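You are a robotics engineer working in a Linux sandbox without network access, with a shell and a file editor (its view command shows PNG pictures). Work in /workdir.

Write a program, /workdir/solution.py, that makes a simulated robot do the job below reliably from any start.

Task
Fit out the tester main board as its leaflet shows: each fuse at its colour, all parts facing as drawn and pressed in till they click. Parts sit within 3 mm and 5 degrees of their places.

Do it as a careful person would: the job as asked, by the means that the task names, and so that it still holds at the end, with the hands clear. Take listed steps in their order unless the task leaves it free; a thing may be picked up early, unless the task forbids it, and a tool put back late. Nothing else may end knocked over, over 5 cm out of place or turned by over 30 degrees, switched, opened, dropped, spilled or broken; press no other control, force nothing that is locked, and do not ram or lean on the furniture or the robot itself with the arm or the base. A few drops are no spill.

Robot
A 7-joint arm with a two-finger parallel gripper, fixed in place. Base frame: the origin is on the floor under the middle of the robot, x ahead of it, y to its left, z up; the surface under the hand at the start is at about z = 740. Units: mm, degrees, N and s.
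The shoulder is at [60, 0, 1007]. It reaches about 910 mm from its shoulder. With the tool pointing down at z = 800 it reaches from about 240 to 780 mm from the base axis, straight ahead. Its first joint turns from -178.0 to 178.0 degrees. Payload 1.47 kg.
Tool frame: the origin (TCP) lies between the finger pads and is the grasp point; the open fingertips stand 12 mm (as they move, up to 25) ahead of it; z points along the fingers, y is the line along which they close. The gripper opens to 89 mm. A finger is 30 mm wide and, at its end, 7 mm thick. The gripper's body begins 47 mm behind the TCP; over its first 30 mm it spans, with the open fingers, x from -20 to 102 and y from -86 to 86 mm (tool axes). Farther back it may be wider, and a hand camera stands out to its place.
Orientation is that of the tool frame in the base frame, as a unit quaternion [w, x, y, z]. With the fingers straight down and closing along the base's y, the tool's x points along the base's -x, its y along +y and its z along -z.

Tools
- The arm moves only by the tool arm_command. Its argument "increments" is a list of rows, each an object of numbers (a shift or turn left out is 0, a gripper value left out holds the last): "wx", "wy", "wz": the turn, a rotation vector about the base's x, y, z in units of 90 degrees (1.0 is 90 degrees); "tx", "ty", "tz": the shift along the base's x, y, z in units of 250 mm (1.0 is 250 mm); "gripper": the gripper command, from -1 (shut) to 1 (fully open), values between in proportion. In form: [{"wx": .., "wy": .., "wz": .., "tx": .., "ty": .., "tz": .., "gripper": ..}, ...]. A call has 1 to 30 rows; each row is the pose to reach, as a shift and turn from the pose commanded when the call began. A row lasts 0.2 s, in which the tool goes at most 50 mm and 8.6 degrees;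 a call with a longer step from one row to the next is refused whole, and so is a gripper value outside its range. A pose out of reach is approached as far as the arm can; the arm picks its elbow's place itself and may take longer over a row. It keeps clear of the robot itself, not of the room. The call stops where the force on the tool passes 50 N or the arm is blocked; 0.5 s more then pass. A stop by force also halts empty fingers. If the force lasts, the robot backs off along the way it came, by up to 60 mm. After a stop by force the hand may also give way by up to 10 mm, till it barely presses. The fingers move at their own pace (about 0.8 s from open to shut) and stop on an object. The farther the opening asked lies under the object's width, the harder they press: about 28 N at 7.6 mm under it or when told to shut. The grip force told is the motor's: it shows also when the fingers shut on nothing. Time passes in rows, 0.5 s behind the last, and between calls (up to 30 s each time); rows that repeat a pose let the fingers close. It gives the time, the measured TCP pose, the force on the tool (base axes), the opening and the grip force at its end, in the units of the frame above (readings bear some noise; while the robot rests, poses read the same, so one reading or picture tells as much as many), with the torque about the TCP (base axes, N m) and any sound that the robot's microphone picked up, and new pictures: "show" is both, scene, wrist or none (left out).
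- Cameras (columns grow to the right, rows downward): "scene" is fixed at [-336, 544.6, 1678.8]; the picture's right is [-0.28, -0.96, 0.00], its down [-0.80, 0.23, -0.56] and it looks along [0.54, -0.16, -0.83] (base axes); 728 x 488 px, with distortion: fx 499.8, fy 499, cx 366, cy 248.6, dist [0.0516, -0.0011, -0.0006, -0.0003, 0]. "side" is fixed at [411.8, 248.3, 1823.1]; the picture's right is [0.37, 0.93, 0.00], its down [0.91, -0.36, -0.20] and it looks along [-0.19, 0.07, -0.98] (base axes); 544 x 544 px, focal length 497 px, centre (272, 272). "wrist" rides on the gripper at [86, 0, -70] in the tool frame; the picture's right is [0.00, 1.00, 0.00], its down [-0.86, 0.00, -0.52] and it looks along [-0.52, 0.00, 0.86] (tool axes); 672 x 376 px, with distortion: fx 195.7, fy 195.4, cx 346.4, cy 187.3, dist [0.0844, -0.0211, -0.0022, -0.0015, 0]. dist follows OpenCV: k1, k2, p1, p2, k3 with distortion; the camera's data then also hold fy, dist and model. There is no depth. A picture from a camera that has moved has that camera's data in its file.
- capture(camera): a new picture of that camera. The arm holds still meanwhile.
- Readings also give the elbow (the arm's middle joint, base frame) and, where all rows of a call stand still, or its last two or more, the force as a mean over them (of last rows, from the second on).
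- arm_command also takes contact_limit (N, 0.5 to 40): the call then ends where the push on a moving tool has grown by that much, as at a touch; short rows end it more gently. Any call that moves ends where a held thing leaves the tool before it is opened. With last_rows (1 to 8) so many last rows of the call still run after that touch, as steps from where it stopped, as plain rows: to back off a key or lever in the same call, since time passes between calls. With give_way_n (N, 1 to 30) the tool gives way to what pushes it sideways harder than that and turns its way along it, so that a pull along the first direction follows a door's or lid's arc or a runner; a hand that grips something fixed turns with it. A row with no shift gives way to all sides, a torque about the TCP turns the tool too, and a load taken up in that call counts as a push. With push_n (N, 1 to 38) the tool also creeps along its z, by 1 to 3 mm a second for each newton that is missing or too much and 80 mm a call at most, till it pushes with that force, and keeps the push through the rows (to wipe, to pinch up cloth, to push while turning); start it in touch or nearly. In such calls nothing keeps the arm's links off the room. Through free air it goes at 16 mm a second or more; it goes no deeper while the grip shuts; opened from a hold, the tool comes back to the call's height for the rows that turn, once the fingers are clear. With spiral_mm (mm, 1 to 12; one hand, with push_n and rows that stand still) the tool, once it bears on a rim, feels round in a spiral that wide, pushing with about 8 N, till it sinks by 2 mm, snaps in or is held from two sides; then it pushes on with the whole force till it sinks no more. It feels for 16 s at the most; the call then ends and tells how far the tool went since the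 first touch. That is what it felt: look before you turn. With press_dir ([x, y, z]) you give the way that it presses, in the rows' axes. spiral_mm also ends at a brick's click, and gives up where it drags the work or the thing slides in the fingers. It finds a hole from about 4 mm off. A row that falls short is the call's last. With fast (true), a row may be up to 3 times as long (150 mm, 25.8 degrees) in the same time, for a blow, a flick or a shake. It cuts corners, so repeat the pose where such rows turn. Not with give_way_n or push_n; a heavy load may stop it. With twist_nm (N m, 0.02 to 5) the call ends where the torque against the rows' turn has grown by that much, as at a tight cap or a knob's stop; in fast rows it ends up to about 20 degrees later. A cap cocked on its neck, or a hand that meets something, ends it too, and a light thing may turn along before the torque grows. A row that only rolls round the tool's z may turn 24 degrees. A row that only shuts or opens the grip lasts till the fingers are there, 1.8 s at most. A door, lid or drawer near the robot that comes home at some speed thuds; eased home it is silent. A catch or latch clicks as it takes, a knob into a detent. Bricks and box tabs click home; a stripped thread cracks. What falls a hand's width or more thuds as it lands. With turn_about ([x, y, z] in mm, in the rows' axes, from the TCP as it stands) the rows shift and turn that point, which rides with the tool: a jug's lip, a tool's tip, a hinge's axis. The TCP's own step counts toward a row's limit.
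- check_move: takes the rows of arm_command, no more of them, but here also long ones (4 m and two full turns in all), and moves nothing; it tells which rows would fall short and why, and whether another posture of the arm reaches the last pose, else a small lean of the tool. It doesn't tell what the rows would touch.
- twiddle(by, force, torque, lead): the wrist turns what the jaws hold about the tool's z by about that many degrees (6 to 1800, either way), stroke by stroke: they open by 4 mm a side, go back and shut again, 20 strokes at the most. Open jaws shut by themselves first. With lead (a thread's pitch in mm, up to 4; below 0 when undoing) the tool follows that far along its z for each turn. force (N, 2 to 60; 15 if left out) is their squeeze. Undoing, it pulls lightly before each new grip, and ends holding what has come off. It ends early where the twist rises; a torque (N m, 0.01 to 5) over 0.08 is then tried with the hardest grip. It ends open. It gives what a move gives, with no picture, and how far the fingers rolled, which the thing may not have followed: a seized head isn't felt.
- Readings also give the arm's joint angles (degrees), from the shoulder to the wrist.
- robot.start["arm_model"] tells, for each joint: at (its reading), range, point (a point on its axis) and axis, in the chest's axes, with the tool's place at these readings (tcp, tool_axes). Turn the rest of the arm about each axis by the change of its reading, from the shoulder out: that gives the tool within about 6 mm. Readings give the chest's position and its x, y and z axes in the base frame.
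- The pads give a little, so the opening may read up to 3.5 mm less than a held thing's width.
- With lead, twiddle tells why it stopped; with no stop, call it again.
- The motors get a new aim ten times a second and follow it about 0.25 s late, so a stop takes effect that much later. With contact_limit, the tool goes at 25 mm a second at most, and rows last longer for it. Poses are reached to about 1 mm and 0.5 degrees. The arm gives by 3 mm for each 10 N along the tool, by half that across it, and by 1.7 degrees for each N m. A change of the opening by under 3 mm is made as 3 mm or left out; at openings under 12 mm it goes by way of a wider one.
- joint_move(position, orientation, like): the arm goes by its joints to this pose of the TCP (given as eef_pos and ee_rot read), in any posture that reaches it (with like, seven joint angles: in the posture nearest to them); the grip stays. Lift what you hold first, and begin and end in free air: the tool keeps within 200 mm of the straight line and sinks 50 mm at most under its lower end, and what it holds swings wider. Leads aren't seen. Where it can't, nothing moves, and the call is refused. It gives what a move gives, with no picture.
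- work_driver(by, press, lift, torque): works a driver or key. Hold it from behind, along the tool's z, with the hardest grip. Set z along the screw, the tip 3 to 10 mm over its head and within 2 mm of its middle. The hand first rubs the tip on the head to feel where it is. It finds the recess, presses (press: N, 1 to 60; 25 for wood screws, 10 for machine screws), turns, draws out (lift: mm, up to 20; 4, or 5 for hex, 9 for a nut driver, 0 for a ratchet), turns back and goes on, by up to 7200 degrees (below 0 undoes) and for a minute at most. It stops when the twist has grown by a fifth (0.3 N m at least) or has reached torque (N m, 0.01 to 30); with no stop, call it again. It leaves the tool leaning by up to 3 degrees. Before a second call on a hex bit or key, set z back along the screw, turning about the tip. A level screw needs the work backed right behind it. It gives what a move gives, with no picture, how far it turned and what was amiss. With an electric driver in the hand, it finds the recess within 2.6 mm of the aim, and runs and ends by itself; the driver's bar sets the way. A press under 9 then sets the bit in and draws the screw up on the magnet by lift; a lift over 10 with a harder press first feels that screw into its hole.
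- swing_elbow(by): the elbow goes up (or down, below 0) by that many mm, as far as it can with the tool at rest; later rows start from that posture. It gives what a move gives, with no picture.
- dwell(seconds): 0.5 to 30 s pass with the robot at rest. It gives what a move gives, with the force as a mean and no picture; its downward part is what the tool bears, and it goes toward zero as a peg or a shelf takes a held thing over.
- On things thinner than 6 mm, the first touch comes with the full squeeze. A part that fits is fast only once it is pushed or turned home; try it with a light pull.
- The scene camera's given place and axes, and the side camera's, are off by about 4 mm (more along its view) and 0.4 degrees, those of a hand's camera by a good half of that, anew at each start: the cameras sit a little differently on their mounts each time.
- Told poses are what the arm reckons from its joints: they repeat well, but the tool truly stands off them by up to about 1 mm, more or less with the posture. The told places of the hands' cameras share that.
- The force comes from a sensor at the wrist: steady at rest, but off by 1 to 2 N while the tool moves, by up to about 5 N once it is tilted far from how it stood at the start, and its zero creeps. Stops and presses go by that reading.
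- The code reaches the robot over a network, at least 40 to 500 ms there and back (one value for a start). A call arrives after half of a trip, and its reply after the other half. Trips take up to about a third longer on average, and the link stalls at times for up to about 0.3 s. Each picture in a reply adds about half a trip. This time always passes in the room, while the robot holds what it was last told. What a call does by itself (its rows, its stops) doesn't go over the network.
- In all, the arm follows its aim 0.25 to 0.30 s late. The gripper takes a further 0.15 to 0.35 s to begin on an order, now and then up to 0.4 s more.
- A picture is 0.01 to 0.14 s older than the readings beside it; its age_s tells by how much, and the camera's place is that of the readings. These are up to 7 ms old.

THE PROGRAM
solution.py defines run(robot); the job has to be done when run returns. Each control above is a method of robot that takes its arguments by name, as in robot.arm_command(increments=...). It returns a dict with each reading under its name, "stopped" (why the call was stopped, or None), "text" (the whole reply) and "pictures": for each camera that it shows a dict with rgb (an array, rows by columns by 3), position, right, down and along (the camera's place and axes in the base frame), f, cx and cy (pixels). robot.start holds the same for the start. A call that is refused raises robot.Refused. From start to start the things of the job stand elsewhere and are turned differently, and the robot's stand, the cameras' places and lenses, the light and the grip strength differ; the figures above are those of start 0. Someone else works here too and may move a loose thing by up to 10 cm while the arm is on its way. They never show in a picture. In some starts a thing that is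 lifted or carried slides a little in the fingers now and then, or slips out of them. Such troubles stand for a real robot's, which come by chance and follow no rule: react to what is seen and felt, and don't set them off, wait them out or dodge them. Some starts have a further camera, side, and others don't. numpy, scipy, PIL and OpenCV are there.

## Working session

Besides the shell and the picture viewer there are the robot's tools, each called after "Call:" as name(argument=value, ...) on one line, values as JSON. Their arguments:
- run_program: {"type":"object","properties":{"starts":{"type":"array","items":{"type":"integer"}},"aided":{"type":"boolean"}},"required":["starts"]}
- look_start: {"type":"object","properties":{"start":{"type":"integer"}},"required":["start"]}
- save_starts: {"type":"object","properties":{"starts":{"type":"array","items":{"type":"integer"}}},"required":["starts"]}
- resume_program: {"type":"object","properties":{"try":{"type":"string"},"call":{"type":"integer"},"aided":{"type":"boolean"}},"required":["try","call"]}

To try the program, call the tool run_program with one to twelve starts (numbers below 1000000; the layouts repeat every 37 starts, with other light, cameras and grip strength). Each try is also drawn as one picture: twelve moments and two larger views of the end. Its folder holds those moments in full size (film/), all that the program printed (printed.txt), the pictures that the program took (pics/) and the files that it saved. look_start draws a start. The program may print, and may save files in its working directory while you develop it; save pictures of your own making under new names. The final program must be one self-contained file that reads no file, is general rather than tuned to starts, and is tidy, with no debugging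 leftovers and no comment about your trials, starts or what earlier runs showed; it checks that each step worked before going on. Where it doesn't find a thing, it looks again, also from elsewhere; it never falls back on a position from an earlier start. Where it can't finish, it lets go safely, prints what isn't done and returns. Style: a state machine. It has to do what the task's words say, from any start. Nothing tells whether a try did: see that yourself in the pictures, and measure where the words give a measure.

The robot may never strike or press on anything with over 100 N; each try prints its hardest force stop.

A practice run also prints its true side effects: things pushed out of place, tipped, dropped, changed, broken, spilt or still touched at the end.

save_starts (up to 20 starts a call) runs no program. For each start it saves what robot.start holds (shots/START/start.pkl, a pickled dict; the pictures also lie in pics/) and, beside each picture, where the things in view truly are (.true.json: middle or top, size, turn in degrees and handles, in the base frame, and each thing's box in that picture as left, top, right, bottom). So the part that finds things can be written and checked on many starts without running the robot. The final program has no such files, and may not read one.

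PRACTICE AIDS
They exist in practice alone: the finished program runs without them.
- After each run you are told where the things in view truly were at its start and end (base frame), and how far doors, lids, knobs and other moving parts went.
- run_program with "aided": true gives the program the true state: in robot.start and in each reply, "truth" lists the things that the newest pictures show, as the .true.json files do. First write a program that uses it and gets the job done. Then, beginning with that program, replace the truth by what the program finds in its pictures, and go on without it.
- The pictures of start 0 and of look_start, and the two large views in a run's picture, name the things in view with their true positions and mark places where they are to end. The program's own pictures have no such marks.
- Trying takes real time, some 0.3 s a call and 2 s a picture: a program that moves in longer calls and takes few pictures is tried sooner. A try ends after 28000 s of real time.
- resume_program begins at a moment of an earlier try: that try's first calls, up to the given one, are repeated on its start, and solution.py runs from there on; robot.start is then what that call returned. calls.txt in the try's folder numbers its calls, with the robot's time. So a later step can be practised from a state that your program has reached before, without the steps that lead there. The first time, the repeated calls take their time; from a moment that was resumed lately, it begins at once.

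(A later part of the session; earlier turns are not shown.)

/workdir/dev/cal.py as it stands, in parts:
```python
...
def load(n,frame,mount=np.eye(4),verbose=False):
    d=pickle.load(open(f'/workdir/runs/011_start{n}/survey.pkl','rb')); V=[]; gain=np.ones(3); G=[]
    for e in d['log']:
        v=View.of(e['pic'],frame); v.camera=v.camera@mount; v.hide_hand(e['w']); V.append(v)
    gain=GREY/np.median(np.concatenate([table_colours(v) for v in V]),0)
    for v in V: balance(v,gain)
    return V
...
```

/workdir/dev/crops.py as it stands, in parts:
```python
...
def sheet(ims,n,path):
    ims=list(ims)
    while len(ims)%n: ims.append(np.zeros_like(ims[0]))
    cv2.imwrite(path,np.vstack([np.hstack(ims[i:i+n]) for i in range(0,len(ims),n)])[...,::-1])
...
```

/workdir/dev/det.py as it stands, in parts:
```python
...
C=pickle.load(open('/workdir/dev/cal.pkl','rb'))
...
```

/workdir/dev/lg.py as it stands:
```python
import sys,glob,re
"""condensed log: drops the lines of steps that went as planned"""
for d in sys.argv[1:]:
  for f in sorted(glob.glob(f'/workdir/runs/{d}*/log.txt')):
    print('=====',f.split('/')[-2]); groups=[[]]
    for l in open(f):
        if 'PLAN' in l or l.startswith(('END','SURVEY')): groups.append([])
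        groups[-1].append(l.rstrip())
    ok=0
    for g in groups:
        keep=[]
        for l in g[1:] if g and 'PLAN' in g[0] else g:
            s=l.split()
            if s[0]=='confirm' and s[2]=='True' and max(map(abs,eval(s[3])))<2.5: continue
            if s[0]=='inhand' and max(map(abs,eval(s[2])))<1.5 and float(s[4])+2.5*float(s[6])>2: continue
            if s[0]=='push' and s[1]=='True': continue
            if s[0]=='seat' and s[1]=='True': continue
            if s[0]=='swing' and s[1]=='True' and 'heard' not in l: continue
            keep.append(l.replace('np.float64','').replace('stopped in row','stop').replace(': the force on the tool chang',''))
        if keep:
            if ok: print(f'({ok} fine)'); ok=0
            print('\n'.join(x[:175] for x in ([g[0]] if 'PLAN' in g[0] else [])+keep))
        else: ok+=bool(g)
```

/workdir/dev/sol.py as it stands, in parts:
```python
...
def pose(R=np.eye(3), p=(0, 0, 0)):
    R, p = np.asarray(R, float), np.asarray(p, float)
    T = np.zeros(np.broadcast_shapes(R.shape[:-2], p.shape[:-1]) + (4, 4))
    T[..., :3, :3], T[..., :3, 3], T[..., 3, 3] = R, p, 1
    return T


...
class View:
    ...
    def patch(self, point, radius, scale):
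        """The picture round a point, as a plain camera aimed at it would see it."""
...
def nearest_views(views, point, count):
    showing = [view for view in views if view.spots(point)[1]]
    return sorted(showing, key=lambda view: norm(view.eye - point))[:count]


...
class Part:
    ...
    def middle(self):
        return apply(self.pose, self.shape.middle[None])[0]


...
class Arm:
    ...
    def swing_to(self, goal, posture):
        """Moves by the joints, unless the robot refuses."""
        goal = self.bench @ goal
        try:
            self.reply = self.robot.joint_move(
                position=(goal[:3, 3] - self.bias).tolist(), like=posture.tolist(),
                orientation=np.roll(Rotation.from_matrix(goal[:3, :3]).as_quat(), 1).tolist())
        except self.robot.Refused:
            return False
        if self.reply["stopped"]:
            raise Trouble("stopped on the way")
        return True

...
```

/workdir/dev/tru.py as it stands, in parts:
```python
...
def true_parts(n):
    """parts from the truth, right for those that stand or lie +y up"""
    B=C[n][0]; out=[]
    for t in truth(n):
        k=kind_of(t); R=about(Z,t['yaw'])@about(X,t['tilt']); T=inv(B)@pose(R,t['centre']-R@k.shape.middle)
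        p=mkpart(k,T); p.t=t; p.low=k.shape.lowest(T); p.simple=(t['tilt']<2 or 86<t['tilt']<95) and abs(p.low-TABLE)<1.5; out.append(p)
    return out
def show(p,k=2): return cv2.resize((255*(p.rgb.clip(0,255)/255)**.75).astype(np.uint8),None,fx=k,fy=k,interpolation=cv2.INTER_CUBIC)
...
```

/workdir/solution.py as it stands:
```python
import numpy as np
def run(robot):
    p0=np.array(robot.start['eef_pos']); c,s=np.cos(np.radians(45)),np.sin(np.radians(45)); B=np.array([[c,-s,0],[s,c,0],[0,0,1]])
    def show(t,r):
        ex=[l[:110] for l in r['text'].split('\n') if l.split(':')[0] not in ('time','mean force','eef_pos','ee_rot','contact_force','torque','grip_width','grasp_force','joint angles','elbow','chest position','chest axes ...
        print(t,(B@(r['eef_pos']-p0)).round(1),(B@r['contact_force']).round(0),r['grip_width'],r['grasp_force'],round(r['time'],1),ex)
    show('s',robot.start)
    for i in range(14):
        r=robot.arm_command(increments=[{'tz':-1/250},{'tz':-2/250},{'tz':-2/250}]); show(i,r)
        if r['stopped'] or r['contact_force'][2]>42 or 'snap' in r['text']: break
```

```bash
cd /workdir && grep -n "PLAN\|SURVEY\|WIDTH" runs/015_start3/log.txt | awk -F'[][]' '$2+0>960 || /SURVEY|WIDTH/' | cut -d: -f2- | cut -c1-125 | awk 'NR<=44'; grep -c PLAN runs/015_start3/log.txt; tail -3 runs/015_start3/log.txt | cut -c1-150
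```

```text
SURVEY 19 parts 17 cpu34 missing [] mount [-1.1,1.6,-3,-0,-0.2,-0.2]
[971s] PLAN yellow fuse [-171,11,-7] up[-0.2,1.0,0.0] x h9 +8 -17>-11 s-3.6 park[-89,-128]up[0,1,0] cpu1 q 3.85 l 2745
[973s] PLAN yellow fuse [-171,11,-7] up[-0.2,1.0,0.0] x h9 +8 17>11 s-3.9 park[-89,-128]up[0,1,0] cpu1 q 3.85 l 2745
[975s] PLAN red fuse [-210,-165,-11] up[-0.0,1.0,0.1] z h6 +14 3>3 s-4.5 park[-81,-128]up[0,1,0] cpu1 q 3.81 l 2792
[998s] PLAN red fuse [-85,-130,-11] up[0.0,1.0,0.1] x h8 +14 57>-30 s-1.1 IN -52 cpu0
[1029s] PLAN yellow fuse [-171,11,-7] up[-0.2,1.0,0.0] x h9 +8 15>4 s-5.1 park[-157,-121]up[0,1,0] cpu1 q 3.85 l 2745
[1031s] PLAN yellow fuse [-171,11,-7] up[-0.2,1.0,0.0] x h9 +8 -15>-4 s-5.4 park[-89,-130]up[0,1,0] cpu1 q 3.85 l 2745
[1032s] PLAN yellow fuse [-171,11,-7] up[-0.2,1.0,0.0] x h5 +14 28>26 s-6.5 park[-89,-128]up[0,1,0] cpu2 q 3.85 l 2745
[1036s] PLAN yellow fuse [-171,11,-7] up[-0.2,1.0,0.0] x h5 +14 -28>-26 s-7.2 park[-157,-121]up[0,1,0] cpu2 q 3.85 l 2745
[1040s] PLAN yellow fuse [-171,11,-7] up[-0.2,1.0,0.0] x h6 +8 -24>-19 s-8.1 park[-89,-130]up[0,1,0] cpu2 q 3.85 l 2745
[1043s] PLAN yellow fuse [-171,11,-7] up[-0.2,1.0,0.0] x h5 +14 31>27 s-8.5 park[-157,-121]up[0,1,0] cpu3 q 3.85 l 2745
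SURVEY 19 parts 17 cpu9 missing [] mount [-1.1,1.6,-3,-0,-0.2,-0.2]
[1094s] PLAN yellow fuse [-171,10,-7] up[0.2,-1.0,0.0] x h5 +8 -35>-33 s-6.9 park[-159,-127]up[0,-1,0] cpu3 q 4.03 l 2694
[1107s] PLAN yellow fuse [-171,10,-7] up[0.2,-1.0,0.0] x h5 +4 42>41 s-8.2 park[-159,-123]up[0,-1,0] cpu2 q 4.03 l 2694
[1110s] PLAN None cpu2
SURVEY 19 parts 17 cpu8 missing [] mount [-1.1,1.6,-3,-0,-0.2,-0.2]
[1166s] PLAN yellow fuse [-171,10,-7] up[-0.2,1.0,0.0] x h5 +8 48>48 s-7.9 park[-89,-128]up[0,1,0] cpu2 q 3.84 l 2737
[1178s] PLAN yellow fuse [-171,10,-7] up[-0.2,1.0,0.0] SKEW x h7 +8 15>15 s-9.5 park[-158,-128]up[0,1,0] cpu2 q 3.84 l 2737
[1208s] PLAN yellow fuse [-150,-122,-11] up[-0.0,1.0,0.1] x h7 +8 49>-37 s-2.4 IN 4 cpu0
[1242s] PLAN terminal block [153,-95,-6] up[-0.0,1.0,0.3] x h11 +14 37>-37 s0.7 park[160,-125]up[0,0,1] cpu1 q 4.05 l 614
[1274s] PLAN terminal block [160,-125,0] up[0.0,0.0,1.0] x h16 +14 0>0 s4.1 IN -108 cpu1
[1302s] PLAN terminal block [310,-125,-7] up[0.0,1.0,0.0] x h10 +14 -37>52 s-1.2 park[310,-125]up[0,0,1] cpu1 q 4.23 l 618
[1329s] PLAN terminal block [310,-125,0] up[0.0,0.0,1.0] x h16 +14 0>0 s4.0 IN -52 cpu1
[1374s] PLAN terminal block [342,119,-7] up[-0.0,1.0,0.0] z h10 +14 15>15 s-5.8 park[346,-60]up[0,1,0] cpu1 q 3.85 l 568
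[1399s] PLAN terminal block [340,-60,-7] up[0.0,1.0,0.0] x h10 +14 -30>60 s-1.0 park[95,-130]up[0,0,1] cpu1
[1425s] PLAN terminal block [95,-130,0] up[0.0,0.0,1.0] x h16 +14 0>0 s4.2 IN 4 cpu1
[1455s] PLAN terminal block [314,73,-7] up[0.0,1.0,0.0] z h12 +14 0>0 s-6.1 park[346,-60]up[0,1,0] cpu2 q 3.82 l 519
[1480s] PLAN terminal block [340,-60,-7] up[0.0,1.0,0.0] x h10 +14 -30>60 s-1.0 park[95,-130]up[0,0,1] cpu1
[1506s] PLAN terminal block [95,-130,0] up[0.0,0.0,1.0] x h16 +14 0>0 s4.2 IN 60 cpu1
[1536s] PLAN controller [22,-104,0] up[-0.0,-0.2,-1.0] x h10 +14 -12>59 s-1.1 park[92,-130]up[0,-1,0] cpu1 q 3.56 l 20
[1546s] PLAN controller [21,-103,1] up[-0.0,-0.2,-1.0] x h10 +14 -11>59 s-0.8 park[92,-130]up[0,-1,0] cpu0 q 3.81 l 21
[1574s] PLAN controller [90,-130,12] up[0.0,-1.0,-0.1] x h7 +14 -46>53 s-0.9 park[90,-130]up[0,0,1] cpu0
[1588s] PLAN controller [59,-131,-5] up[0.0,-0.0,-1.0] x h6 +14 -35>44 s-0.1 park[162,-124]up[0,-1,0] cpu0 q 3.70 l 198
[1616s] PLAN controller [160,-125,12] up[0.0,-1.0,-0.1] x h8 +14 -38>60 s-1.1 park[230,-130]up[0,0,1] cpu0
[1630s] PLAN controller [139,-136,-5] up[-0.0,0.0,-1.0] x h7 +14 -30>52 s-0.3 park[162,-125]up[0,-1,0] cpu0 q 3.61 l 154
[1659s] PLAN controller [160,-125,12] up[0.0,-1.0,-0.1] x h8 +14 -38>60 s-0.7 park[230,-130]up[0,0,1] cpu1
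[1672s] PLAN controller [129,-126,-6] up[0.0,-0.0,-1.0] x h5 +14 -35>44 s-0.1 park[162,-124]up[0,-1,0] cpu1 q 3.86 l 140
[1700s] PLAN controller [160,-125,12] up[0.0,-1.0,-0.1] x h8 +14 -38>60 s-1.1 park[230,-130]up[0,0,1] cpu0
[1715s] PLAN controller [133,-142,-5] up[0.0,-0.0,-1.0] x h7 +14 -30>52 s-0.3 park[162,-125]up[0,-1,0] cpu0 q 3.47 l 142
[1742s] PLAN controller [160,-125,12] up[0.0,-1.0,-0.1] x h8 +14 -38>60 s-0.7 park[230,-130]up[0,0,1] cpu1
[1755s] PLAN controller [133,-126,-6] up[-0.0,0.0,-1.0] x h5 +14 39>-44 s-0.3 park[158,-125]up[0,-1,0] cpu1 q 3.78 l 289
[1785s] PLAN controller [160,-125,12] up[0.0,-1.0,-0.1] x h8 +14 -38>60 s-0.9 park[230,-130]up[0,0,1] cpu1
SURVEY 19 parts 17 cpu3 missing [] mount [-1.1,1.6,-3,-0,-0.2,-0.2]
[1850s] PLAN controller [196,-124,-5] up[0.0,-0.0,-1.0] x h6 +14 45>-37 s-0.1 park[167,-125]up[0,-1,0] cpu0 q 3.55 l 86
134
  EXAMINE [165,-125,12.3] [494, 495, 496] cpu1 dropped [('controller', [170.0, -128.0, 15.0], np.float64(0.2))]
    new controller [179,-149,-4.5] [-0,-0,-1] q 3.74 l 109
END 3414.70 pictures 496 cpu 385.25 troubles 2
```

```bash
cd /workdir && python3 dev/lg.py 015_start5 | grep -v "push\|SPIRAL\|^(" | cut -c1-140 | awk 'NR<=200' | grep -v "inhand.*c [0-9]\.\|EXAMINE.*dropped \[\]" | head -90
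```

```text
===== 015_start5
SURVEY 19 parts 17 cpu29 missing [] mount [0.4,-0.4,1.5,0,-0.2,-0]
[120s] PLAN load module [268,-121,0] up[-0.0,-0.0,1.0] x h15 +14 0>0 s3.6 IN -108 cpu3 q 2.86 l 1511
  TROUBLE stopped on the way [-27.8,47,88] w 0.00 the held thing left the tool; the commanded pose is now the measured one [48,35,14,91,-10,
    new load module [41,99,5.9] [-0.6,-0.3,-0.8] q 2.85 l 1005
[146s] PLAN load module [41,99,6] up[-0.6,-0.3,-0.8] y h7 +14 33>-19 s-1.0 park[-158,-119]up[-1,0,0] cpu1 q 2.85 l 1005
  confirm 28 True [-1.3,0,3.3] q [3.2,3.2] a 787
  replan load module [40,99,6] up[-0.6,-0.3,-0.8] y h7 +14 20>-36 s-1.4 park[-161,-128]up[-1,0,0]
[174s] PLAN load module [382,-88,0] up[-0.0,0.0,1.0] x h15 +14 8>8 s4.2 IN -108 cpu2 q 3.09 l 1486
[214s] PLAN load module [-155,-125,2] up[-1.0,0.0,-0.1] y h5 +14 56>-38 s-1.9 park[-155,-125]up[0,0,1] cpu2
  confirm 33 True [3.8,1.6,1.8] q [1.5,3.2] a 356
[223s] PLAN load module [-151,-123,2] up[-1.0,0.0,-0.1] y h5 +14 56>-38 s-1.8 park[-155,-125]up[0,0,1] cpu2
[274s] PLAN load module [176,-14,-2] up[0.0,1.0,-0.1] x h10 +14 -4>-1 s-4.0 park[107,-136]up[0,1,0] cpu1 q 3.45 l 744
[295s] PLAN load module [110,-130,-2] up[0.0,1.0,-0.0] x h6 +14 54>-37 s-1.2 park[110,-130]up[0,0,1] cpu0
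  confirm 40 True [-2.3,4,-3.1] q [1.9,3.8] a 751
[615s] PLAN relay [-30,-130,-3] up[0.0,1.0,-0.0] x h16 +14 -38>52 s1.1 park[-30,-130]up[0,0,1] cpu1
  replan relay [-30,-129,-3] up[0.0,1.0,-0.0] x h16 +14 -40>50 s1.1 park[110,-130]up[0,0,1]
  width 24.00 27.40
  !! stop 1: the held thing left the tool; the commanded pose is now the measured one [] [-11.4,-119,91] w 0.00 F [0.2,0.1,-0.3] [29,27,14,1
  TROUBLE stopped while lifting [-11.4,-119,91] w 0.00 stop 1: the held thing left the tool; the commanded pose is now the measured one [29,
    new relay [-30,-128,6.8] [-0,0,1] q 4.54 l 72
[671s] PLAN green fuse [-155,-125,3] up[-0.0,-0.0,1.0] x h12 +14 1>0 s3.8 IN -108 cpu1
  confirm 72 True [-2.8,4.3,-10.9] q [1,2.3] a 563
[675s] PLAN green fuse [-158,-121,3] up[-0.0,-0.0,1.0] x h12 +14 1>0 s3.8 IN -108 cpu1
  confirm 73 True [0.3,0.2,2.6] q [2.4,2.6] a 584
  TROUBLE the fingers missed the green fuse [-158,-121,26.1] w 0.00  [75,22,2,122,-1,35,12]
  EXAMINE [-158,-121,0] [74, 75, 76] cpu1 dropped [('green fuse', [-159.0, -121.0, 1.0], (0.3))]
    new green fuse [-156,-124,-10.5] [0,1,0.1] q 4.06 l 3264
[694s] PLAN red fuse [-287,-14,10] up[0.0,0.0,1.0] x h12 +14 -0>0 s3.7 IN -52 cpu1 q 3.84 l 1718
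  EXAMINE [-52,-20,19.1] [79, 80, 81] cpu1 dropped [('red fuse', [-56.0, -18.0, 21.0], (-0.2))]
    new red fuse [-59,-8.8,14.9] [0,-0.7,-0.7] q 3.12 l 985
[783s] PLAN green fuse [-155,-125,-11] up[0.0,1.0,0.1] x h7 +14 -27>60 s-3.2 IN -108 cpu2
    [-0.9,0.1,4.6,1,-0.2,-0] green fuse [-109,-19.9,23.6] [-0,-0,1] q 3.01 l 1590
    [-0.5,0.1,-0,0.1,-0,-0.4] red fuse [-59,-8.6,14.9] [0,-0.7,-0.7] q 2.79 l 1073
[977s] PLAN red fuse [10,-130,-11] up[0.0,1.0,0.1] x h7 +14 49>-37 s-1.8 IN -52 cpu1
  swing False [98,20,-18,129,92,-16,121] [71,4,-10,137,41,23,118] []
  swing False [88,18,-9,122,115,-20,94] [74,4,-5,141,56,3,127] []
  swing False [78,15,0,118,125,-25,80] [71,-5,-7,143,25,10,154] []
  TROUBLE there is no way to carry the red fuse [-45,-58,179] w 29.20  [71,-5,-7,143,25,10,154]
    [-0.5,0.1,-0,0,0,-0.1] red fuse [8.9,-131,-10.5] [-0,1,0.1] q 3.78 l 3073
SURVEY 19 parts 17 cpu6 missing [] mount [0.4,-0.4,1.5,0,-0.2,-0]
SURVEY 19 parts 17 cpu9 missing [] mount [0.4,-0.4,1.5,0,-0.2,-0]
SURVEY 19 parts 17 cpu4 missing [] mount [0.4,-0.4,1.5,0,-0.2,-0]
SURVEY 19 parts 17 cpu5 missing [] mount [0.4,-0.4,1.5,0,-0.2,-0]
[1445s] PLAN controller [-296,-160,-5] up[-0.0,-0.0,1.0] y h7 +14 0>0 s0.8 IN 113 cpu0 q 2.89 l 1616
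  WIDTH 50.50 52.60
  width 50.50 52.60
  inhand 199 [-0.2,0.2,-0.2,0,0,0] c -0.05 e 0.33 a 1308 w 50.00 [0.8,-0,1.2]
  TROUBLE the controller does not show in the fingers [125,11.3,79] w 50.00  [38,25,7,107,-4,48,-89]
  replan BACK
  width 50.00 52.60
    [-7.3,-1.3,0,0,-0,-0.6] controller [-305,-162,-4.5] [-0,0,1] q 3.17 l 1854
[1494s] PLAN controller [-305,-162,-5] up[-0.0,0.0,1.0] y h8 +14 0>0 s1.2 IN 113 cpu0
  WIDTH 55.10 52.60
    [-0.8,0.4,-0.3,0.4,-0.7,-1.3] controller [-86,-130,-4.8] [-0,0,1] q 2.77 l 2068
[1524s] PLAN controller [-86,-130,-5] up[-0.0,0.0,1.0] x h13 +14 1>0 s3.6 IN 113 cpu1
END 1593.80 pictures 216 cpu 163.04 troubles 5
```

```bash
cd /workdir && python3 dev/lg.py 015_start7 | grep -v "push\|SPIRAL\|^(" | sed 's/the commanded pose is now the measured one//; s/the held thing left the tool/LEFT/' | cut -c1-130 | grep -v "inhand.*c [1-9]\.\|EXAMINE.*dropped \[\]\|!!.*LEFT" | head -75
```

```text
===== 015_start7
SURVEY 19 parts 17 cpu28 missing [] mount [1.7,-1.8,-1.1,-0.3,0.1,0.3]
[109s] PLAN load module [242,-125,0] up[0.0,0.0,1.0] x h10 +14 -23>-23 s2.4 IN -52 cpu2 q 2.28 l 980
  TROUBLE stopped on the way [96,-35,95] w 0.00 LEFT;  [25,9,11,127,-7,45,-68]
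    new load module [31,-21.6,17.3] [-0,0.5,-0.8] q 3.59 l 351
[132s] PLAN load module [31,-22,17] up[-0.0,0.5,-0.8] x h6 +14 -20>36 s0.5 park[167,-125]up[0,1,0] cpu2 q 3.59 l 351
  inhand 27 [0.1,0.4,0.1,0,-0,-0] c 0.28 e 0.41 a 752 w 32.00 [1.2,1.2,1.5]
[158s] PLAN load module [160,-125,-2] up[0.0,1.0,-0.0] x h8 +14 -31>60 s-1.0 park[160,-125]up[0,0,1] cpu1
  ease left 12.73 [0.4,0.1,12.7] F [0.3,-0.2,-0.1] stop 5
  TROUBLE something is in the way of the load module [179,-135,21.6] w 32.00 stop 5ed by as much as was asked; the commanded pos [
  replan BACK
  ease left 2.44 [0.4,1.1,2.1] F [0.3,0.1,0.5] stop 5
    [8,1.3,-0,0,0,-0.3] load module [168,-125,-2.2] [-0,1,-0] q 2.74 l 740
    [0.2,-0.1,0.9,0.2,-2.5,-0.2] load module [168,-125,-1.6] [-0,1,-0.1] q 2.98 l 933
[267s] PLAN load module [125,96,-2] up[-0.0,1.0,-0.0] x h5 +14 1>1 s-2.6 park[176,-123]up[0,1,0] cpu1 q 2.80 l 387
  TROUBLE stopped while lifting [126,95,92] w 0.00 stop 3: LEFT;  [59,36,-32,92,22,59,157]
    new load module [123,96,-2.2] [-0,1,-0] q 2.54 l 473
[290s] PLAN load module [123,96,-2] up[-0.0,1.0,-0.0] x h5 +14 1>1 s-2.5 park[177,-120]up[0,1,0] cpu1 q 2.54 l 473
  TROUBLE stopped while lifting [124,95,94] w 0.00 stop 3: LEFT;  [59,36,-31,92,20,59,158]
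    new load module [122,97,-1.4] [-0,1,-0.1] q 2.36 l 154
[315s] PLAN load module [122,97,-1] up[-0.0,1.0,-0.1] x h6 +14 -27>-29 s-2.8 park[177,-120]up[0,1,0] cpu1 q 2.36 l 154
  TROUBLE stopped while lifting [120,93,98] w 0.00 stop 3: LEFT;  [45,20,-10,122,24,12,149]
    new load module [123,97,-1.7] [-0,1,-0.1] q 2.79 l 432
SURVEY 19 parts 17 cpu31 missing [] mount [1.7,-1.8,-1.1,-0.3,0.1,0.3]
[386s] PLAN load module [123,96,-1] up[0.0,1.0,-0.2] x h5 +14 21>29 s-2.3 park[177,-120]up[0,1,0] cpu1 q 3.07 l 609
  TROUBLE stopped while lifting [123,91,95] w 0.00 stop 3: LEFT;  [30,21,4,118,9,22,-20]
    new load module [121,96,-0.3] [0,1,-0.2] q 3.13 l 634
[437s] PLAN load module [121,96,0] up[0.0,1.0,-0.2] x h5 +14 -12>-21 s-2.2 park[177,-120]up[0,1,0] cpu1 q 3.13 l 634
  TROUBLE stopped while lifting [122,93,96] w 0.00 stop 3: LEFT;  [51,26,-19,108,18,38,156]
    new load module [119,97,-2.2] [-0,1,-0] q 2.90 l 522
[466s] PLAN load module [119,97,-2] up[-0.0,1.0,-0.0] x h5 +14 29>29 s-2.7 park[177,-120]up[0,1,0] cpu1 q 2.90 l 522
  !! stop 2: the force on the tool passed its limit at 50 N (the readings are from after the st [] [118,89,48] w 32.00 F [0.4,0,1.
  TROUBLE stopped while lifting [118,89,48] w 32.00 stop 2: the force on the tool passed its limit at 50 N (the readings are from 
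  ease left 16.81 [0.4,-0.4,16.8] F [0.3,-0.1,-0.1] stop 4
    [1.6,1,1.7,-6.5,0.2,-4] load module [121,97,-1.3] [-0,1,-0.1] q 3.21 l 831
SURVEY 19 parts 17 cpu16 missing [] mount [1.7,-1.8,-1.1,-0.3,0.1,0.3]
[562s] PLAN load module [121,97,0] up[-0.0,1.0,-0.2] x h5 +14 20>29 s-2.6 park[177,-120]up[0,1,0] cpu1 q 2.97 l 529
  TROUBLE stopped on the way [182,-112,87] w 0.00 LEFT;  [-2,12,13,126,24,60,-136]
    new load module [182,-83,0.7] [0.1,-0.9,0.5] q 3.36 l 1432
[823s] PLAN relay [-356,43,-3] up[-0.0,1.0,-0.0] x h16 +14 -0>-0 s-2.4 park[-344,-49]up[0,1,0] cpu1 q 4.26 l 530
  TROUBLE stopped on the way [-356,48,85] w 0.00 LEFT;  [78,44,1,74,-1,62,43]
    [0.2,-0.1,0,0,-0,-0.2] orange fuse [-351,9.5,-10.5] [-0,-1,0.1] q 3.39 l 2681
    [-0.6,1,-0.5,-1.1,0.1,1.9] controller [-358,106,-5.1] [-0,0,1] q 2.17 l 1546
    new relay [-323,82,12.7] [0.3,-0.5,-0.8] q 4.31 l 500
[845s] PLAN relay [-323,82,13] up[0.3,-0.5,-0.8] x h16 +14 26>-37 s0.3 park[-12,-130]up[0,-1,0] cpu3 q 4.31 l 500
  ease left 6.32 [-0.3,0.3,6.3] F [0.2,-0.1,0.1] stop 5
[988s] PLAN red fuse [-299,-27,11] up[-0.0,0.0,1.0] x h12 +14 0>0 s3.6 IN -52 cpu2 q 3.74 l 1428
  TROUBLE stopped on the way [-204,-4.2,96] w 0.00 LEFT;  [68,20,1,112,-1,48,-36]
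  EXAMINE [-204,-4.2,0] [140, 141, 142] cpu2 dropped [('yellow fuse', [-163.0, 16.0, 1.0], (1.1))]
    new red fuse [-279,1.4,10.7] [0,0,1] q 4.16 l 1334
    new yellow fuse [-151,22.6,-1.3] [0.2,-0.8,0.6] q 3.87 l 745
[1037s] PLAN red fuse [-279,1,11] up[0.0,0.0,1.0] x h12 +14 0>0 s3.7 IN -52 cpu2 q 4.16 l 1334
  TROUBLE stopped on the way [-195,-1.5,112] w 0.00 the force on the tool passed its limit at 50 N (the readings are from after th
  EXAMINE [-195,-1.5,0] [146, 147, 148] cpu3 dropped [('yellow fuse', [-153.0, 30.0, 0.0], (0.7))]
    new red fuse [-266,12.4,11.6] [0,-0.1,1] q 4.18 l 1654
SURVEY 19 parts 17 cpu9 missing [] mount [1.7,-1.8,-1.1,-0.3,0.1,0.3]
[1109s] PLAN red fuse [-267,12,11] up[-0.0,-0.0,1.0] x h12 +14 -1>0 s3.7 IN -52 cpu3 q 4.12 l 1843
  TROUBLE stopped on the way [-211,18.9,94] w 0.00 LEFT;  [70,24,-1,106,-1,50,-40]
  EXAMINE [-211,18.9,0] [169, 170, 171] cpu2 dropped [('yellow fuse', [-148.0, 26.0, 1.0], (1.7))]
    new red fuse [-272,18,16.9] [-0.1,0,1] q 4.04 l 1606
    new yellow fuse [-152,26.1,-1.1] [-0.6,0.8,0.1] q 3.47 l 934
[1168s] PLAN red fuse [-272,18,17] up[-0.1,0.0,1.0] x h12 +14 -4>0 s3.7 IN -52 cpu2 q 4.04 l 1606
  TROUBLE stopped on the way [-211,9,109] w 0.00 the force on the tool passed its limit at 50 N (the readings are from after the s
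    new red fuse [-267,16.7,18.5] [0.1,-0,1] q 4.01 l 1846
[1189s] PLAN red fuse [-267,17,18] up[0.1,-0.0,1.0] x h12 +14 -4>0 s3.7 IN -52 cpu3 q 4.01 l 1846
  TROUBLE stopped on the way [-173,10.9,97] w 0.00 LEFT;  [66,19,-0,113,-2,46,-25]
    [-5,-8.3,1.7,10.7,36,-0.6] yellow fuse [-157,17.8,0.6] [0,1,0.1] q 2.73 l 801
    new red fuse [-292,20.5,13.1] [0.2,1,-0] q 3.07 l 1736
SURVEY 19 parts 17 cpu11 missing [] mount [1.7,-1.8,-1.1,-0.3,0.1,0.3]
[1295s] PLAN red fuse [-282,21,10] up[0.0,0.0,1.0] x h12 +14 1>0 s3.7 IN -52 cpu2 q 4.05 l 1418
  TROUBLE stopped on the way [-206,10,109] w 0.00 the force on the tool passed its limit at 50 N (the readings are from after the 
  EXAMINE [-206,10,0] [204, 205, 206] cpu4 dropped [('yellow fuse', [-154.0, 20.0, -4.0], (-0.3))]
    new red fuse [-241,73,43] [1,0,-0] q 2.56 l 1307
    new yellow fuse [-284,-100,43] [0.3,0.9,0.3] q 2.17 l 1005
[1318s] PLAN red fuse [-241,73,43] up[1.0,0.0,-0.0] y h13 +14 60>-30 s0.5 IN -52 cpu2 q 2.56 l 1307
```

```bash
cd /workdir/dev && export OMP_NUM_THREADS=1 OPENBLAS_NUM_THREADS=1 && grep -A1 "988s\] PLAN\|1037s\] PLAN" ../runs/015_start7/log.txt | cut -c1-100; python3 rp.py f 015_start7 139 140 143 146
```

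```text
[988s] PLAN red fuse [-299,-27,11] up[-0.0,0.0,1.0] x h12 +14 0>0 s3.6 IN -52 cpu2 q 3.74 l 1428
  confirm 139 True [1.8,1,-0.5] q [4.2,4.2] a 535
--
[1037s] PLAN red fuse [-279,1,11] up[0.0,0.0,1.0] x h12 +14 0>0 s3.7 IN -52 cpu2 q 4.16 l 1334
  confirm 145 True [-0.1,0.3,0.8] q [4,4] a 532
```

View /tmp/a.png

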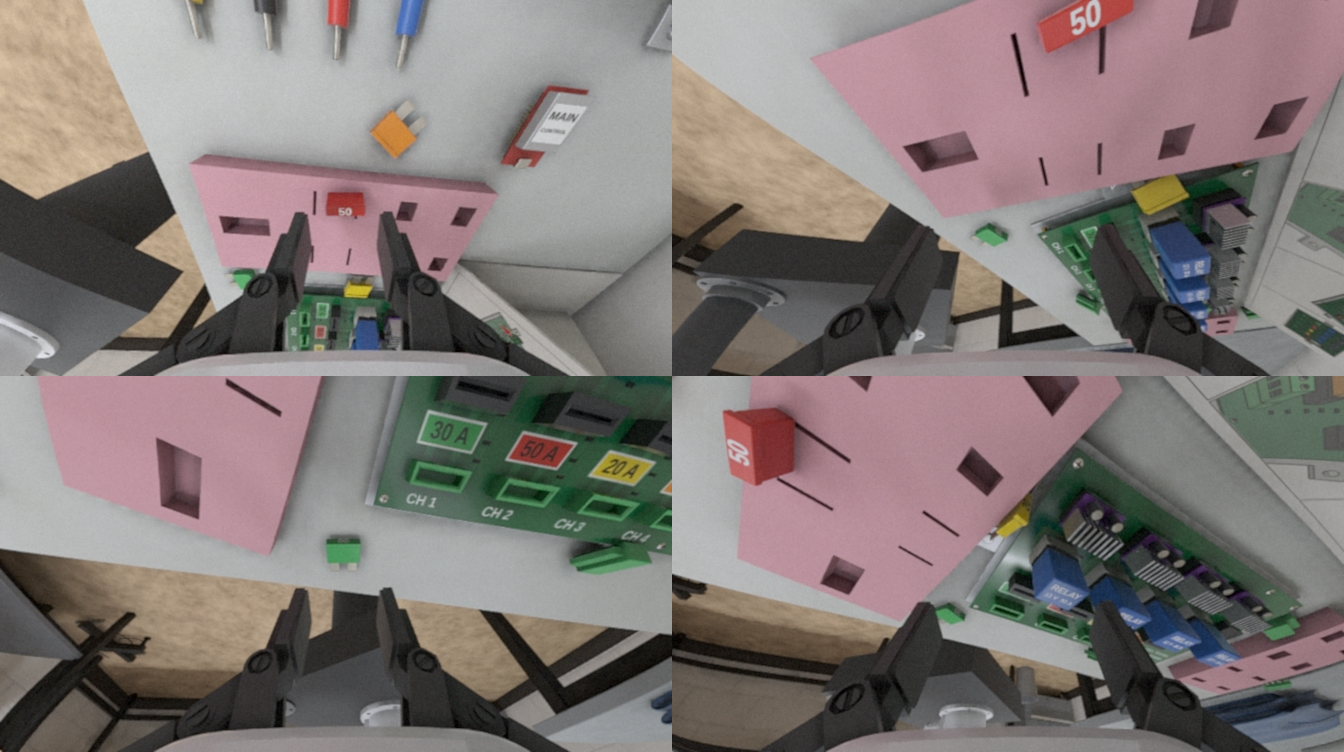

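```bash
cd /workdir && ls shots | tr '\n' ' '; ls shots/7 shots/7/pics; python3 - <<'E'
import json,glob
f=glob.glob('shots/7/**/*scene*.true.json',recursive=True)[0]; d=json.load(open(f)); print(type(d)); 
L=d if isinstance(d,list) else next(v for v in d.values() if isinstance(v,list))
print(L[0]); print({x['name'] for x in L})
E
cat dev/tru.py | head -20
```

```text
0 1 10 11 12 13 14 15 16 17 18 19 2 20 21 22 23 24 25 26 3 4 5 6 7 8 9 shots/7:
pics
start.pkl

shots/7/pics:
000_scene.json
000_scene.png
000_scene.true.json
000_side.json
000_side.png
000_side.true.json
000_wrist.json
000_wrist.png
000_wrist.true.json
<class 'dict'>
{'name': 'load module', 'centre': [556.0, 337.0, 752.0], 'size': [32.0, 24.0, 28.0], 'yaw': 135.0, 'tilt': 94, 'foot_top_z': [739.0, 765.0], 'box': [350, 201, 365, 215]}
{'load module', 'green blade fuse', 'orange blade fuse', 'yellow blade fuse', 'green terminal block', 'blue relay', 'red blade fuse'}
from det import *
def kind_of(t): return next(k for k in KINDS if all(w in t['name'] for w in k.name.split()))
def true_parts(n):
    """parts from the truth, right for those that stand or lie +y up"""
    B=C[n][0]; out=[]
    for t in truth(n):
        k=kind_of(t); R=about(Z,t['yaw'])@about(X,t['tilt']); T=inv(B)@pose(R,t['centre']-R@k.shape.middle)
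        p=mkpart(k,T); p.t=t; p.low=k.shape.lowest(T); p.simple=(t['tilt']<2 or 86<t['tilt']<95) and abs(p.low-TABLE)<1.5; out.append(p)
    return out
def show(p,k=2): return cv2.resize((255*(p.rgb.clip(0,255)/255)**.75).astype(np.uint8),None,fx=k,fy=k,interpolation=cv2.INTER_CUBIC)
if __name__=='__main__':
    ims=[];print({t['name']:t['size'] for t in truth(0) if t['tilt'] in (0,87,90)})
    for n in (0,1,6,20):
        B,m=C[n]; V=load(n,inv(B),m)
        for p in [p for p in true_parts(n) if p.simple and p.shape is MODULE][:2]:
            for v in nearest_views(V,p.middle,4):
                q=v.patch(p.middle,24,4).against(FIXTURES); ims+=[show(q,1),overlay(q,p.shape,p.pose,1)]
    sheet(ims[:48],8,'/tmp/a.png')
```

```bash
cd /workdir && python3 - <<'E'
import json,glob
for n in range(27):
    seen={}
    for f in glob.glob(f'shots/{n}/pics/*.true.json'):
        d=json.load(open(f)); L=next(v for v in d.values() if isinstance(v,list))
        for t in L: seen[(t['name'],tuple(t['centre']))]=t
    print(n,len(seen),[(t['name'].split()[0 if 'fuse' in t['name'] else -1],int(t['centre'][2]),int(t['yaw']),t['tilt']) for t in seen.values() if t['tilt']<25 and t['centre'][2]>(755 if 'fuse' in t['name'] else 757)])
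E
```

```text
0 16 [('red', 765, -45, 0)]
1 16 [('yellow', 765, -45, 0), ('orange', 765, -128, 0), ('block', 768, 38, 0)]
2 16 [('module', 768, 29, 0), ('module', 768, -167, 0), ('red', 765, -45, 0)]
3 16 [('module', 768, -74, 0)]
4 16 [('relay', 775, -158, 0), ('green', 765, -45, 0), ('orange', 765, -45, 0)]
5 16 [('green', 765, -45, 0), ('red', 765, -45, 0)]
6 16 [('module', 769, 105, 1), ('block', 768, -28, 0)]
7 16 [('red', 765, 51, 0)]
8 16 [('red', 765, -45, 0)]
9 16 [('green', 765, -90, 0), ('orange', 765, -1, 0)]
10 16 [('red', 765, -45, 0)]
11 16 [('module', 768, 87, 0), ('module', 758, -119, 0), ('relay', 775, -48, 1), ('yellow', 765, -45, 0), ('orange', 765, -45, 0)]
12 16 [('green', 765, -90, 0), ('red', 765, -90, 0)]
13 16 [('relay', 775, 180, 0), ('green', 765, -167, 0), ('yellow', 765, -81, 0)]
14 16 [('green', 765, -90, 0), ('red', 765, -90, 0)]
15 16 [('module', 768, -159, 0), ('yellow', 765, -45, 0), ('block', 768, -143, 0)]
16 16 [('green', 765, -45, 0), ('yellow', 765, -45, 0)]
17 16 [('yellow', 765, -45, 0), ('block', 768, 58, 0)]
18 16 [('yellow', 765, -45, 0), ('block', 768, -45, 1)]
19 16 [('module', 768, 129, 3), ('module', 767, -93, 0), ('block', 768, 83, 0)]
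20 16 [('green', 765, 45, 0), ('red', 765, -45, 0)]
21 16 [('module', 768, -69, 0), ('relay', 775, -101, 0), ('green', 764, -166, 4), ('red', 765, -45, 0), ('yellow', 765, -45, 0)]
22 16 [('module', 768, -142, 0), ('red', 765, -45, 0), ('block', 768, 134, 0)]
23 16 [('module', 768, -79, 5), ('yellow', 765, -45, 0)]
24 16 [('module', 768, -128, 0), ('green', 765, -46, 0), ('yellow', 764, 9, 8)]
25 16 [('module', 768, 119, 0), ('module', 768, 94, 0), ('yellow', 765, -45, 0)]
26 16 [('red', 765, -90, 0)]
```

```bash
cd /workdir/dev && export OMP_NUM_THREADS=1 OPENBLAS_NUM_THREADS=1 && cat > c3.py <<'E'
from tru import *
ims=[]
for n in (1,9,13,20,21,24):
    B,m=C[n]; V=load(n,inv(B),m)
    for p in true_parts(n):
        if 'fuse' in p.kind.name and p.t['centre'][2]>762 and p.t['tilt']<25:
            yaw=np.degrees(np.arctan2(p.pose[1,0],p.pose[0,0])); print(n,p.kind.name,p.middle.round(),round(yaw))
            if abs((yaw+90)%180-90)>5:
                for v in nearest_views(V,p.middle,3): ims.append(show(v.patch(p.middle,40,2.5),1))
sheet(ims,6,'/tmp/a.png')
E
python3 c3.py
```

```text
1 yellow fuse [-224.  -15.   11.] 0
1 orange fuse [-276.  -46.   11.] -83
9 green fuse [-223.  -52.   11.] 0
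9 orange fuse [-277.   34.   11.] 89
13 green fuse [-239. -126.   10.] -77
13 yellow fuse [-216.  -16.   10.] 9
20 green fuse [-245.  -76.   10.] 90
20 red fuse [-286.  -16.   10.] 0
21 green fuse [-257. -121.   10.] -121
21 red fuse [-288.  -15.   11.] 0
21 yellow fuse [-224.  -15.   11.] 0
24 green fuse [-212.  -61.   10.] -1
24 yellow fuse [-244. -124.    9.] 54
```

View /tmp/a.png

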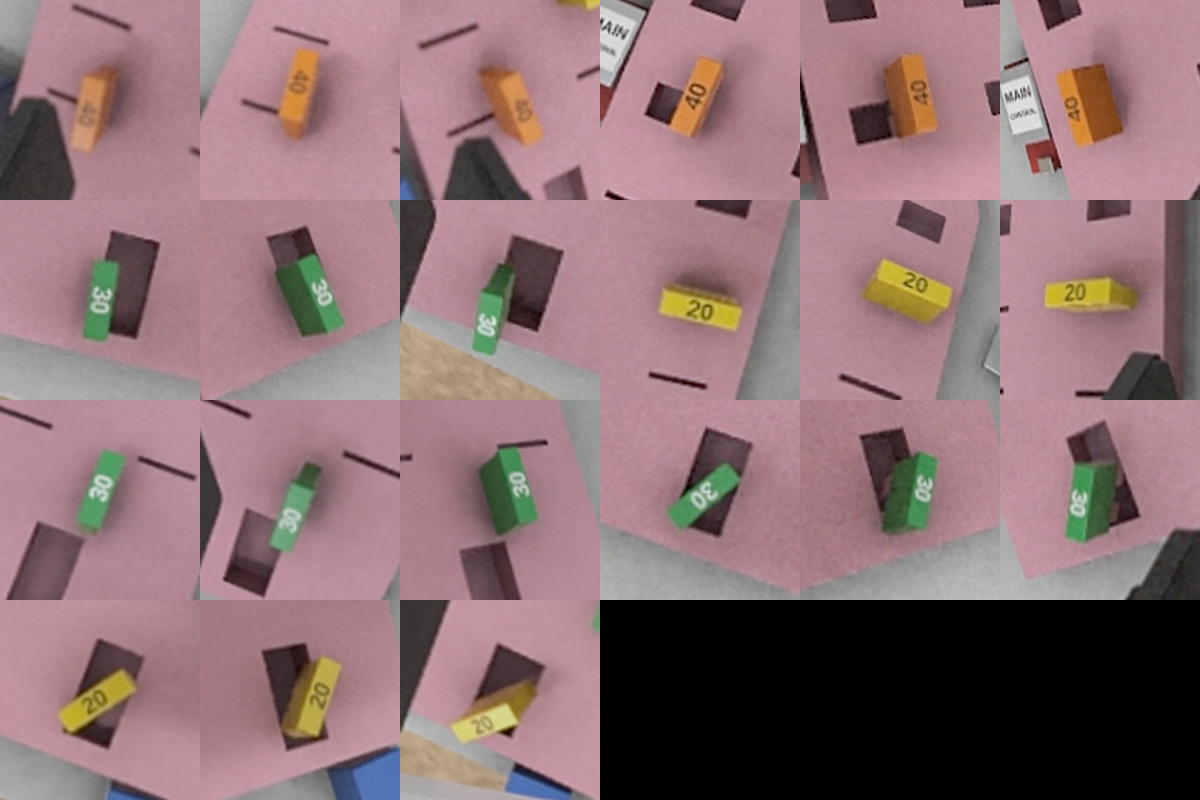

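```bash
cd /workdir && awk '$2>986 && $2<1002' runs/015_start7/calls.txt | tr '\n' ';' | sed 's/ s / /g; s/arm_command/ac/g; s/joint_move/jm/g'; cat > dev/xp.py <<'E'
import numpy as np
c,s=np.cos(np.radians(45)),np.sin(np.radians(45)); B=np.array([[c,-s,0],[s,c,0],[0,0,1]])
class XP:
    def __init__(x,robot): x.r=robot; x.p0=np.array(robot.start['eef_pos']); x.show('s',robot.start)
    def show(x,t,r):
        ex=[l[:70] for l in r['text'].split('\n') if l.split(':')[0] not in ('time','mean force','eef_pos','ee_rot','contact_force','torque','grip_width','grasp_force','joint angles','elbow','chest position','chest axes') and not l.startswith(('joints allow','pic','wrist','scene'))]
        print(t,(B@(r['eef_pos']-x.p0)).round(1),(B@r['contact_force']).round(1),(B@r['torque']).round(2),r['grip_width'],round(r['time'],1),*ex); x.last=r
    def go(x,t,rows,**k):
        R=[dict(zip(('tx','ty','tz','wx','wy','wz'),np.r_[B.T@np.array(r[:3])/250,B.T@np.array(r[3:] or (0,0,0))/90].tolist())) for r in map(list,rows)]
        x.show(t,x.r.arm_command(increments=R,**k)); return x.last
E
cp dev/xp.py solution.py; cat >> solution.py <<'E'
def run(robot):
    x=XP(robot)
    for i in range(6): x.go(i,[(0,0,2),(0,0,4),(0,0,4),(0,0,4),(0,0,4)])
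    robot.capture(camera='wrist')
    for i in range(3): x.show('d',robot.dwell(seconds=5))
    robot.capture(camera='wrist')
    for i in range(2): x.go('tw',[(0,0,0,0,0,a) for a in (6,0,-6,0)*3+(0,0)])
    robot.capture(camera='wrist')
    for i in range(2): x.go('rk',[(0,0,0,0,a,0) for a in (6,0,-6,0)*3+(0,0)])
    robot.capture(camera='wrist')
E
```

```text
637 986.6 ac;638 988.0 ac;639 991.6 ac;640 993.7 jm;641 993.9 capture;642 995.1 ac;643 997.0 ac;644 998.4 ac;645 999.6 ac;646 1000.7 ac;
```

Call:
resume_program(try="015_start7", call=644)

```text
start 7: the program ran to its end; ended at 1040 s after 17 calls; force stops 1, the hardest at 50 N; side effects: none; picture: runs/018_start7/film.png
truly, at the start (base frame, mm): load module middle [556.0, 337.0, 752.0], turned 135.0 degrees; load module middle [482.0, 98.0, 754.0], turned 88.0 degrees; load module middle [721.0, 250.0, 754.0], turned -129.0 degrees; load module middle [486.0, 213.0, 756.0], turned -169.0 degrees; blue relay middle [306.0, 633.0, 751.0], turned -138.0 degrees; blue relay middle [393.0, 212.0, 751.0], turned -144.0 degrees; blue relay middle [52.0, 516.0, 751.0], turned -41.0 degrees; blue relay middle [179.0, 640.0, 751.0], turned 126.0 degrees; green blade fuse middle [195.0, 367.0, 744.0], turned 146.0 degrees; red blade fuse middle [169.0, 549.0, 765.0], turned 51.0 degrees; yellow blade fuse middle [290.0, 475.0, 750.0], turned 32.0 degrees; orange blade fuse middle [158.0, 612.0, 744.0], turned 7.0 degrees; green terminal block middle [563.0, 272.0, 747.0], turned -54.0 degrees; green terminal block middle [657.0, 283.0, 747.0], turned 55.0 degrees; green terminal block middle [370.0, 251.0, 755.0], turned 46.0 degrees; green terminal block middle [649.0, 68.0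, 747.0], turned -161.0 degrees
truly, at the end (base frame, mm): load module middle [443.0, 396.0, 770.0], turned -45.0 degrees; load module middle [403.0, 435.0, 770.0], turned -45.0 degrees; load module middle [364.0, 475.0, 770.0], turned -45.0 degrees; load module middle [483.0, 355.0, 770.0], turned -45.0 degrees; blue relay middle [455.0, 328.0, 778.0], turned -45.0 degrees; blue relay middle [337.0, 447.0, 778.0], turned -45.0 degrees; blue relay middle [376.0, 408.0, 778.0], turned -45.0 degrees; blue relay middle [416.0, 368.0, 778.0], turned -45.0 degrees; green blade fuse middle [195.0, 367.0, 744.0], turned 146.0 degrees; red blade fuse middle [169.0, 551.0, 765.0], turned 50.0 degrees; yellow blade fuse middle [290.0, 475.0, 750.0], turned 32.0 degrees; orange blade fuse middle [158.0, 612.0, 744.0], turned 7.0 degrees; green terminal block middle [563.0, 272.0, 747.0], turned -54.0 degrees; green terminal block middle [657.0, 283.0, 747.0], turned 55.0 degrees; green terminal block middle [370.0, 251.0, 755.0], turned 46.0 degrees; green terminal block middle [649.0, 68.0, 747.0], turned -161.0 degrees
s [0. 0. 0.] [-0.  -0.8  3.4] [ 0.18  0.02 -0.13] 29.0 998.4 stops so far: 1, the hardest at 50 N
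0 [-0.4 -0.1  3.4] [ 0.6  0.7 -3.1] [0.06 0.04 0.06] 28.7 1000.2 stops so far: 1, the hardest at 50 N
1 [-0.6  0.3  8. ] [-1.1 -0.4  4.1] [-0.08 -0.26 -0.01] 29.0 1001.9 stops so far: 1, the hardest at 50 N
2 [-0.2  0.1 12. ] [-1.3 -1.6  3.2] [-0.48  0.08 -0.07] 29.7 1003.6 stops so far: 1, the hardest at 50 N
3 [-1.3 -0.9 16.6] [-0.4  0.2  0.3] [-0.02 -0.01 -0.01] 0.0 1005.6 stops so far: 1, the hardest at 50 N stopped in row 5: the held thing left the tool; the commanded pose is 
4 [-0.8 -0.1 19.8] [-0.1  0.4  0. ] [-0.05  0.01  0.  ] 0.0 1007.3 stops so far: 1, the hardest at 50 N
5 [-0.8 -0.3 24.2] [ 0.1  0.3 -0.5] [-0.03  0.04  0.  ] 0.0 1008.9 stops so far: 1, the hardest at 50 N
d [-0.8 -0.3 24.2] [ 0.1  0.4 -0.4] [-0.06  0.04  0.  ] 0.0 1014.7 stops so far: 1, the hardest at 50 N
d [-0.8 -0.3 24.2] [ 0.1  0.3 -0.5] [-0.04  0.05  0.  ] 0.0 1020.3 stops so far: 1, the hardest at 50 N
d [-0.8 -0.3 24.2] [ 0.3  0.4 -0.3] [-0.05  0.06  0.  ] 0.0 1025.9 stops so far: 1, the hardest at 50 N
tw [-0.3  0.3 24.4] [ 0.1  0.2 -0.1] [-0.03  0.04  0.  ] 0.0 1029.5 stops so far: 1, the hardest at 50 N
tw [-1.3 -0.1 24.2] [0.1 0.1 0. ] [-0.01  0.04  0.  ] 0.0 1033.0 stops so far: 1, the hardest at 50 N
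rk [-1.1 -0.2 24.7] [ 0.1 -0.  -0.3] [0.01 0.04 0.  ] 0.0 1036.6 stops so far: 1, the hardest at 50 N
rk [-0.9 -0.8 24.9] [ 0.4  0.1 -0.3] [-0.01  0.08  0.  ] 0.0 1040.0 stops so far: 1, the hardest at 50 N
```

```bash
cd /workdir && d=$(ls -d runs/018*) && python3 -c "
import cv2,glob,numpy as np
f=sorted(glob.glob('$d/pics/*wrist.png'))[-4:]; im=[cv2.imread(x)[40:300,130:560] for x in f]; cv2.imwrite('/tmp/a.png',np.vstack([np.hstack(im[:2]),np.hstack(im[2:])]))"
```

```text
(no output)
```

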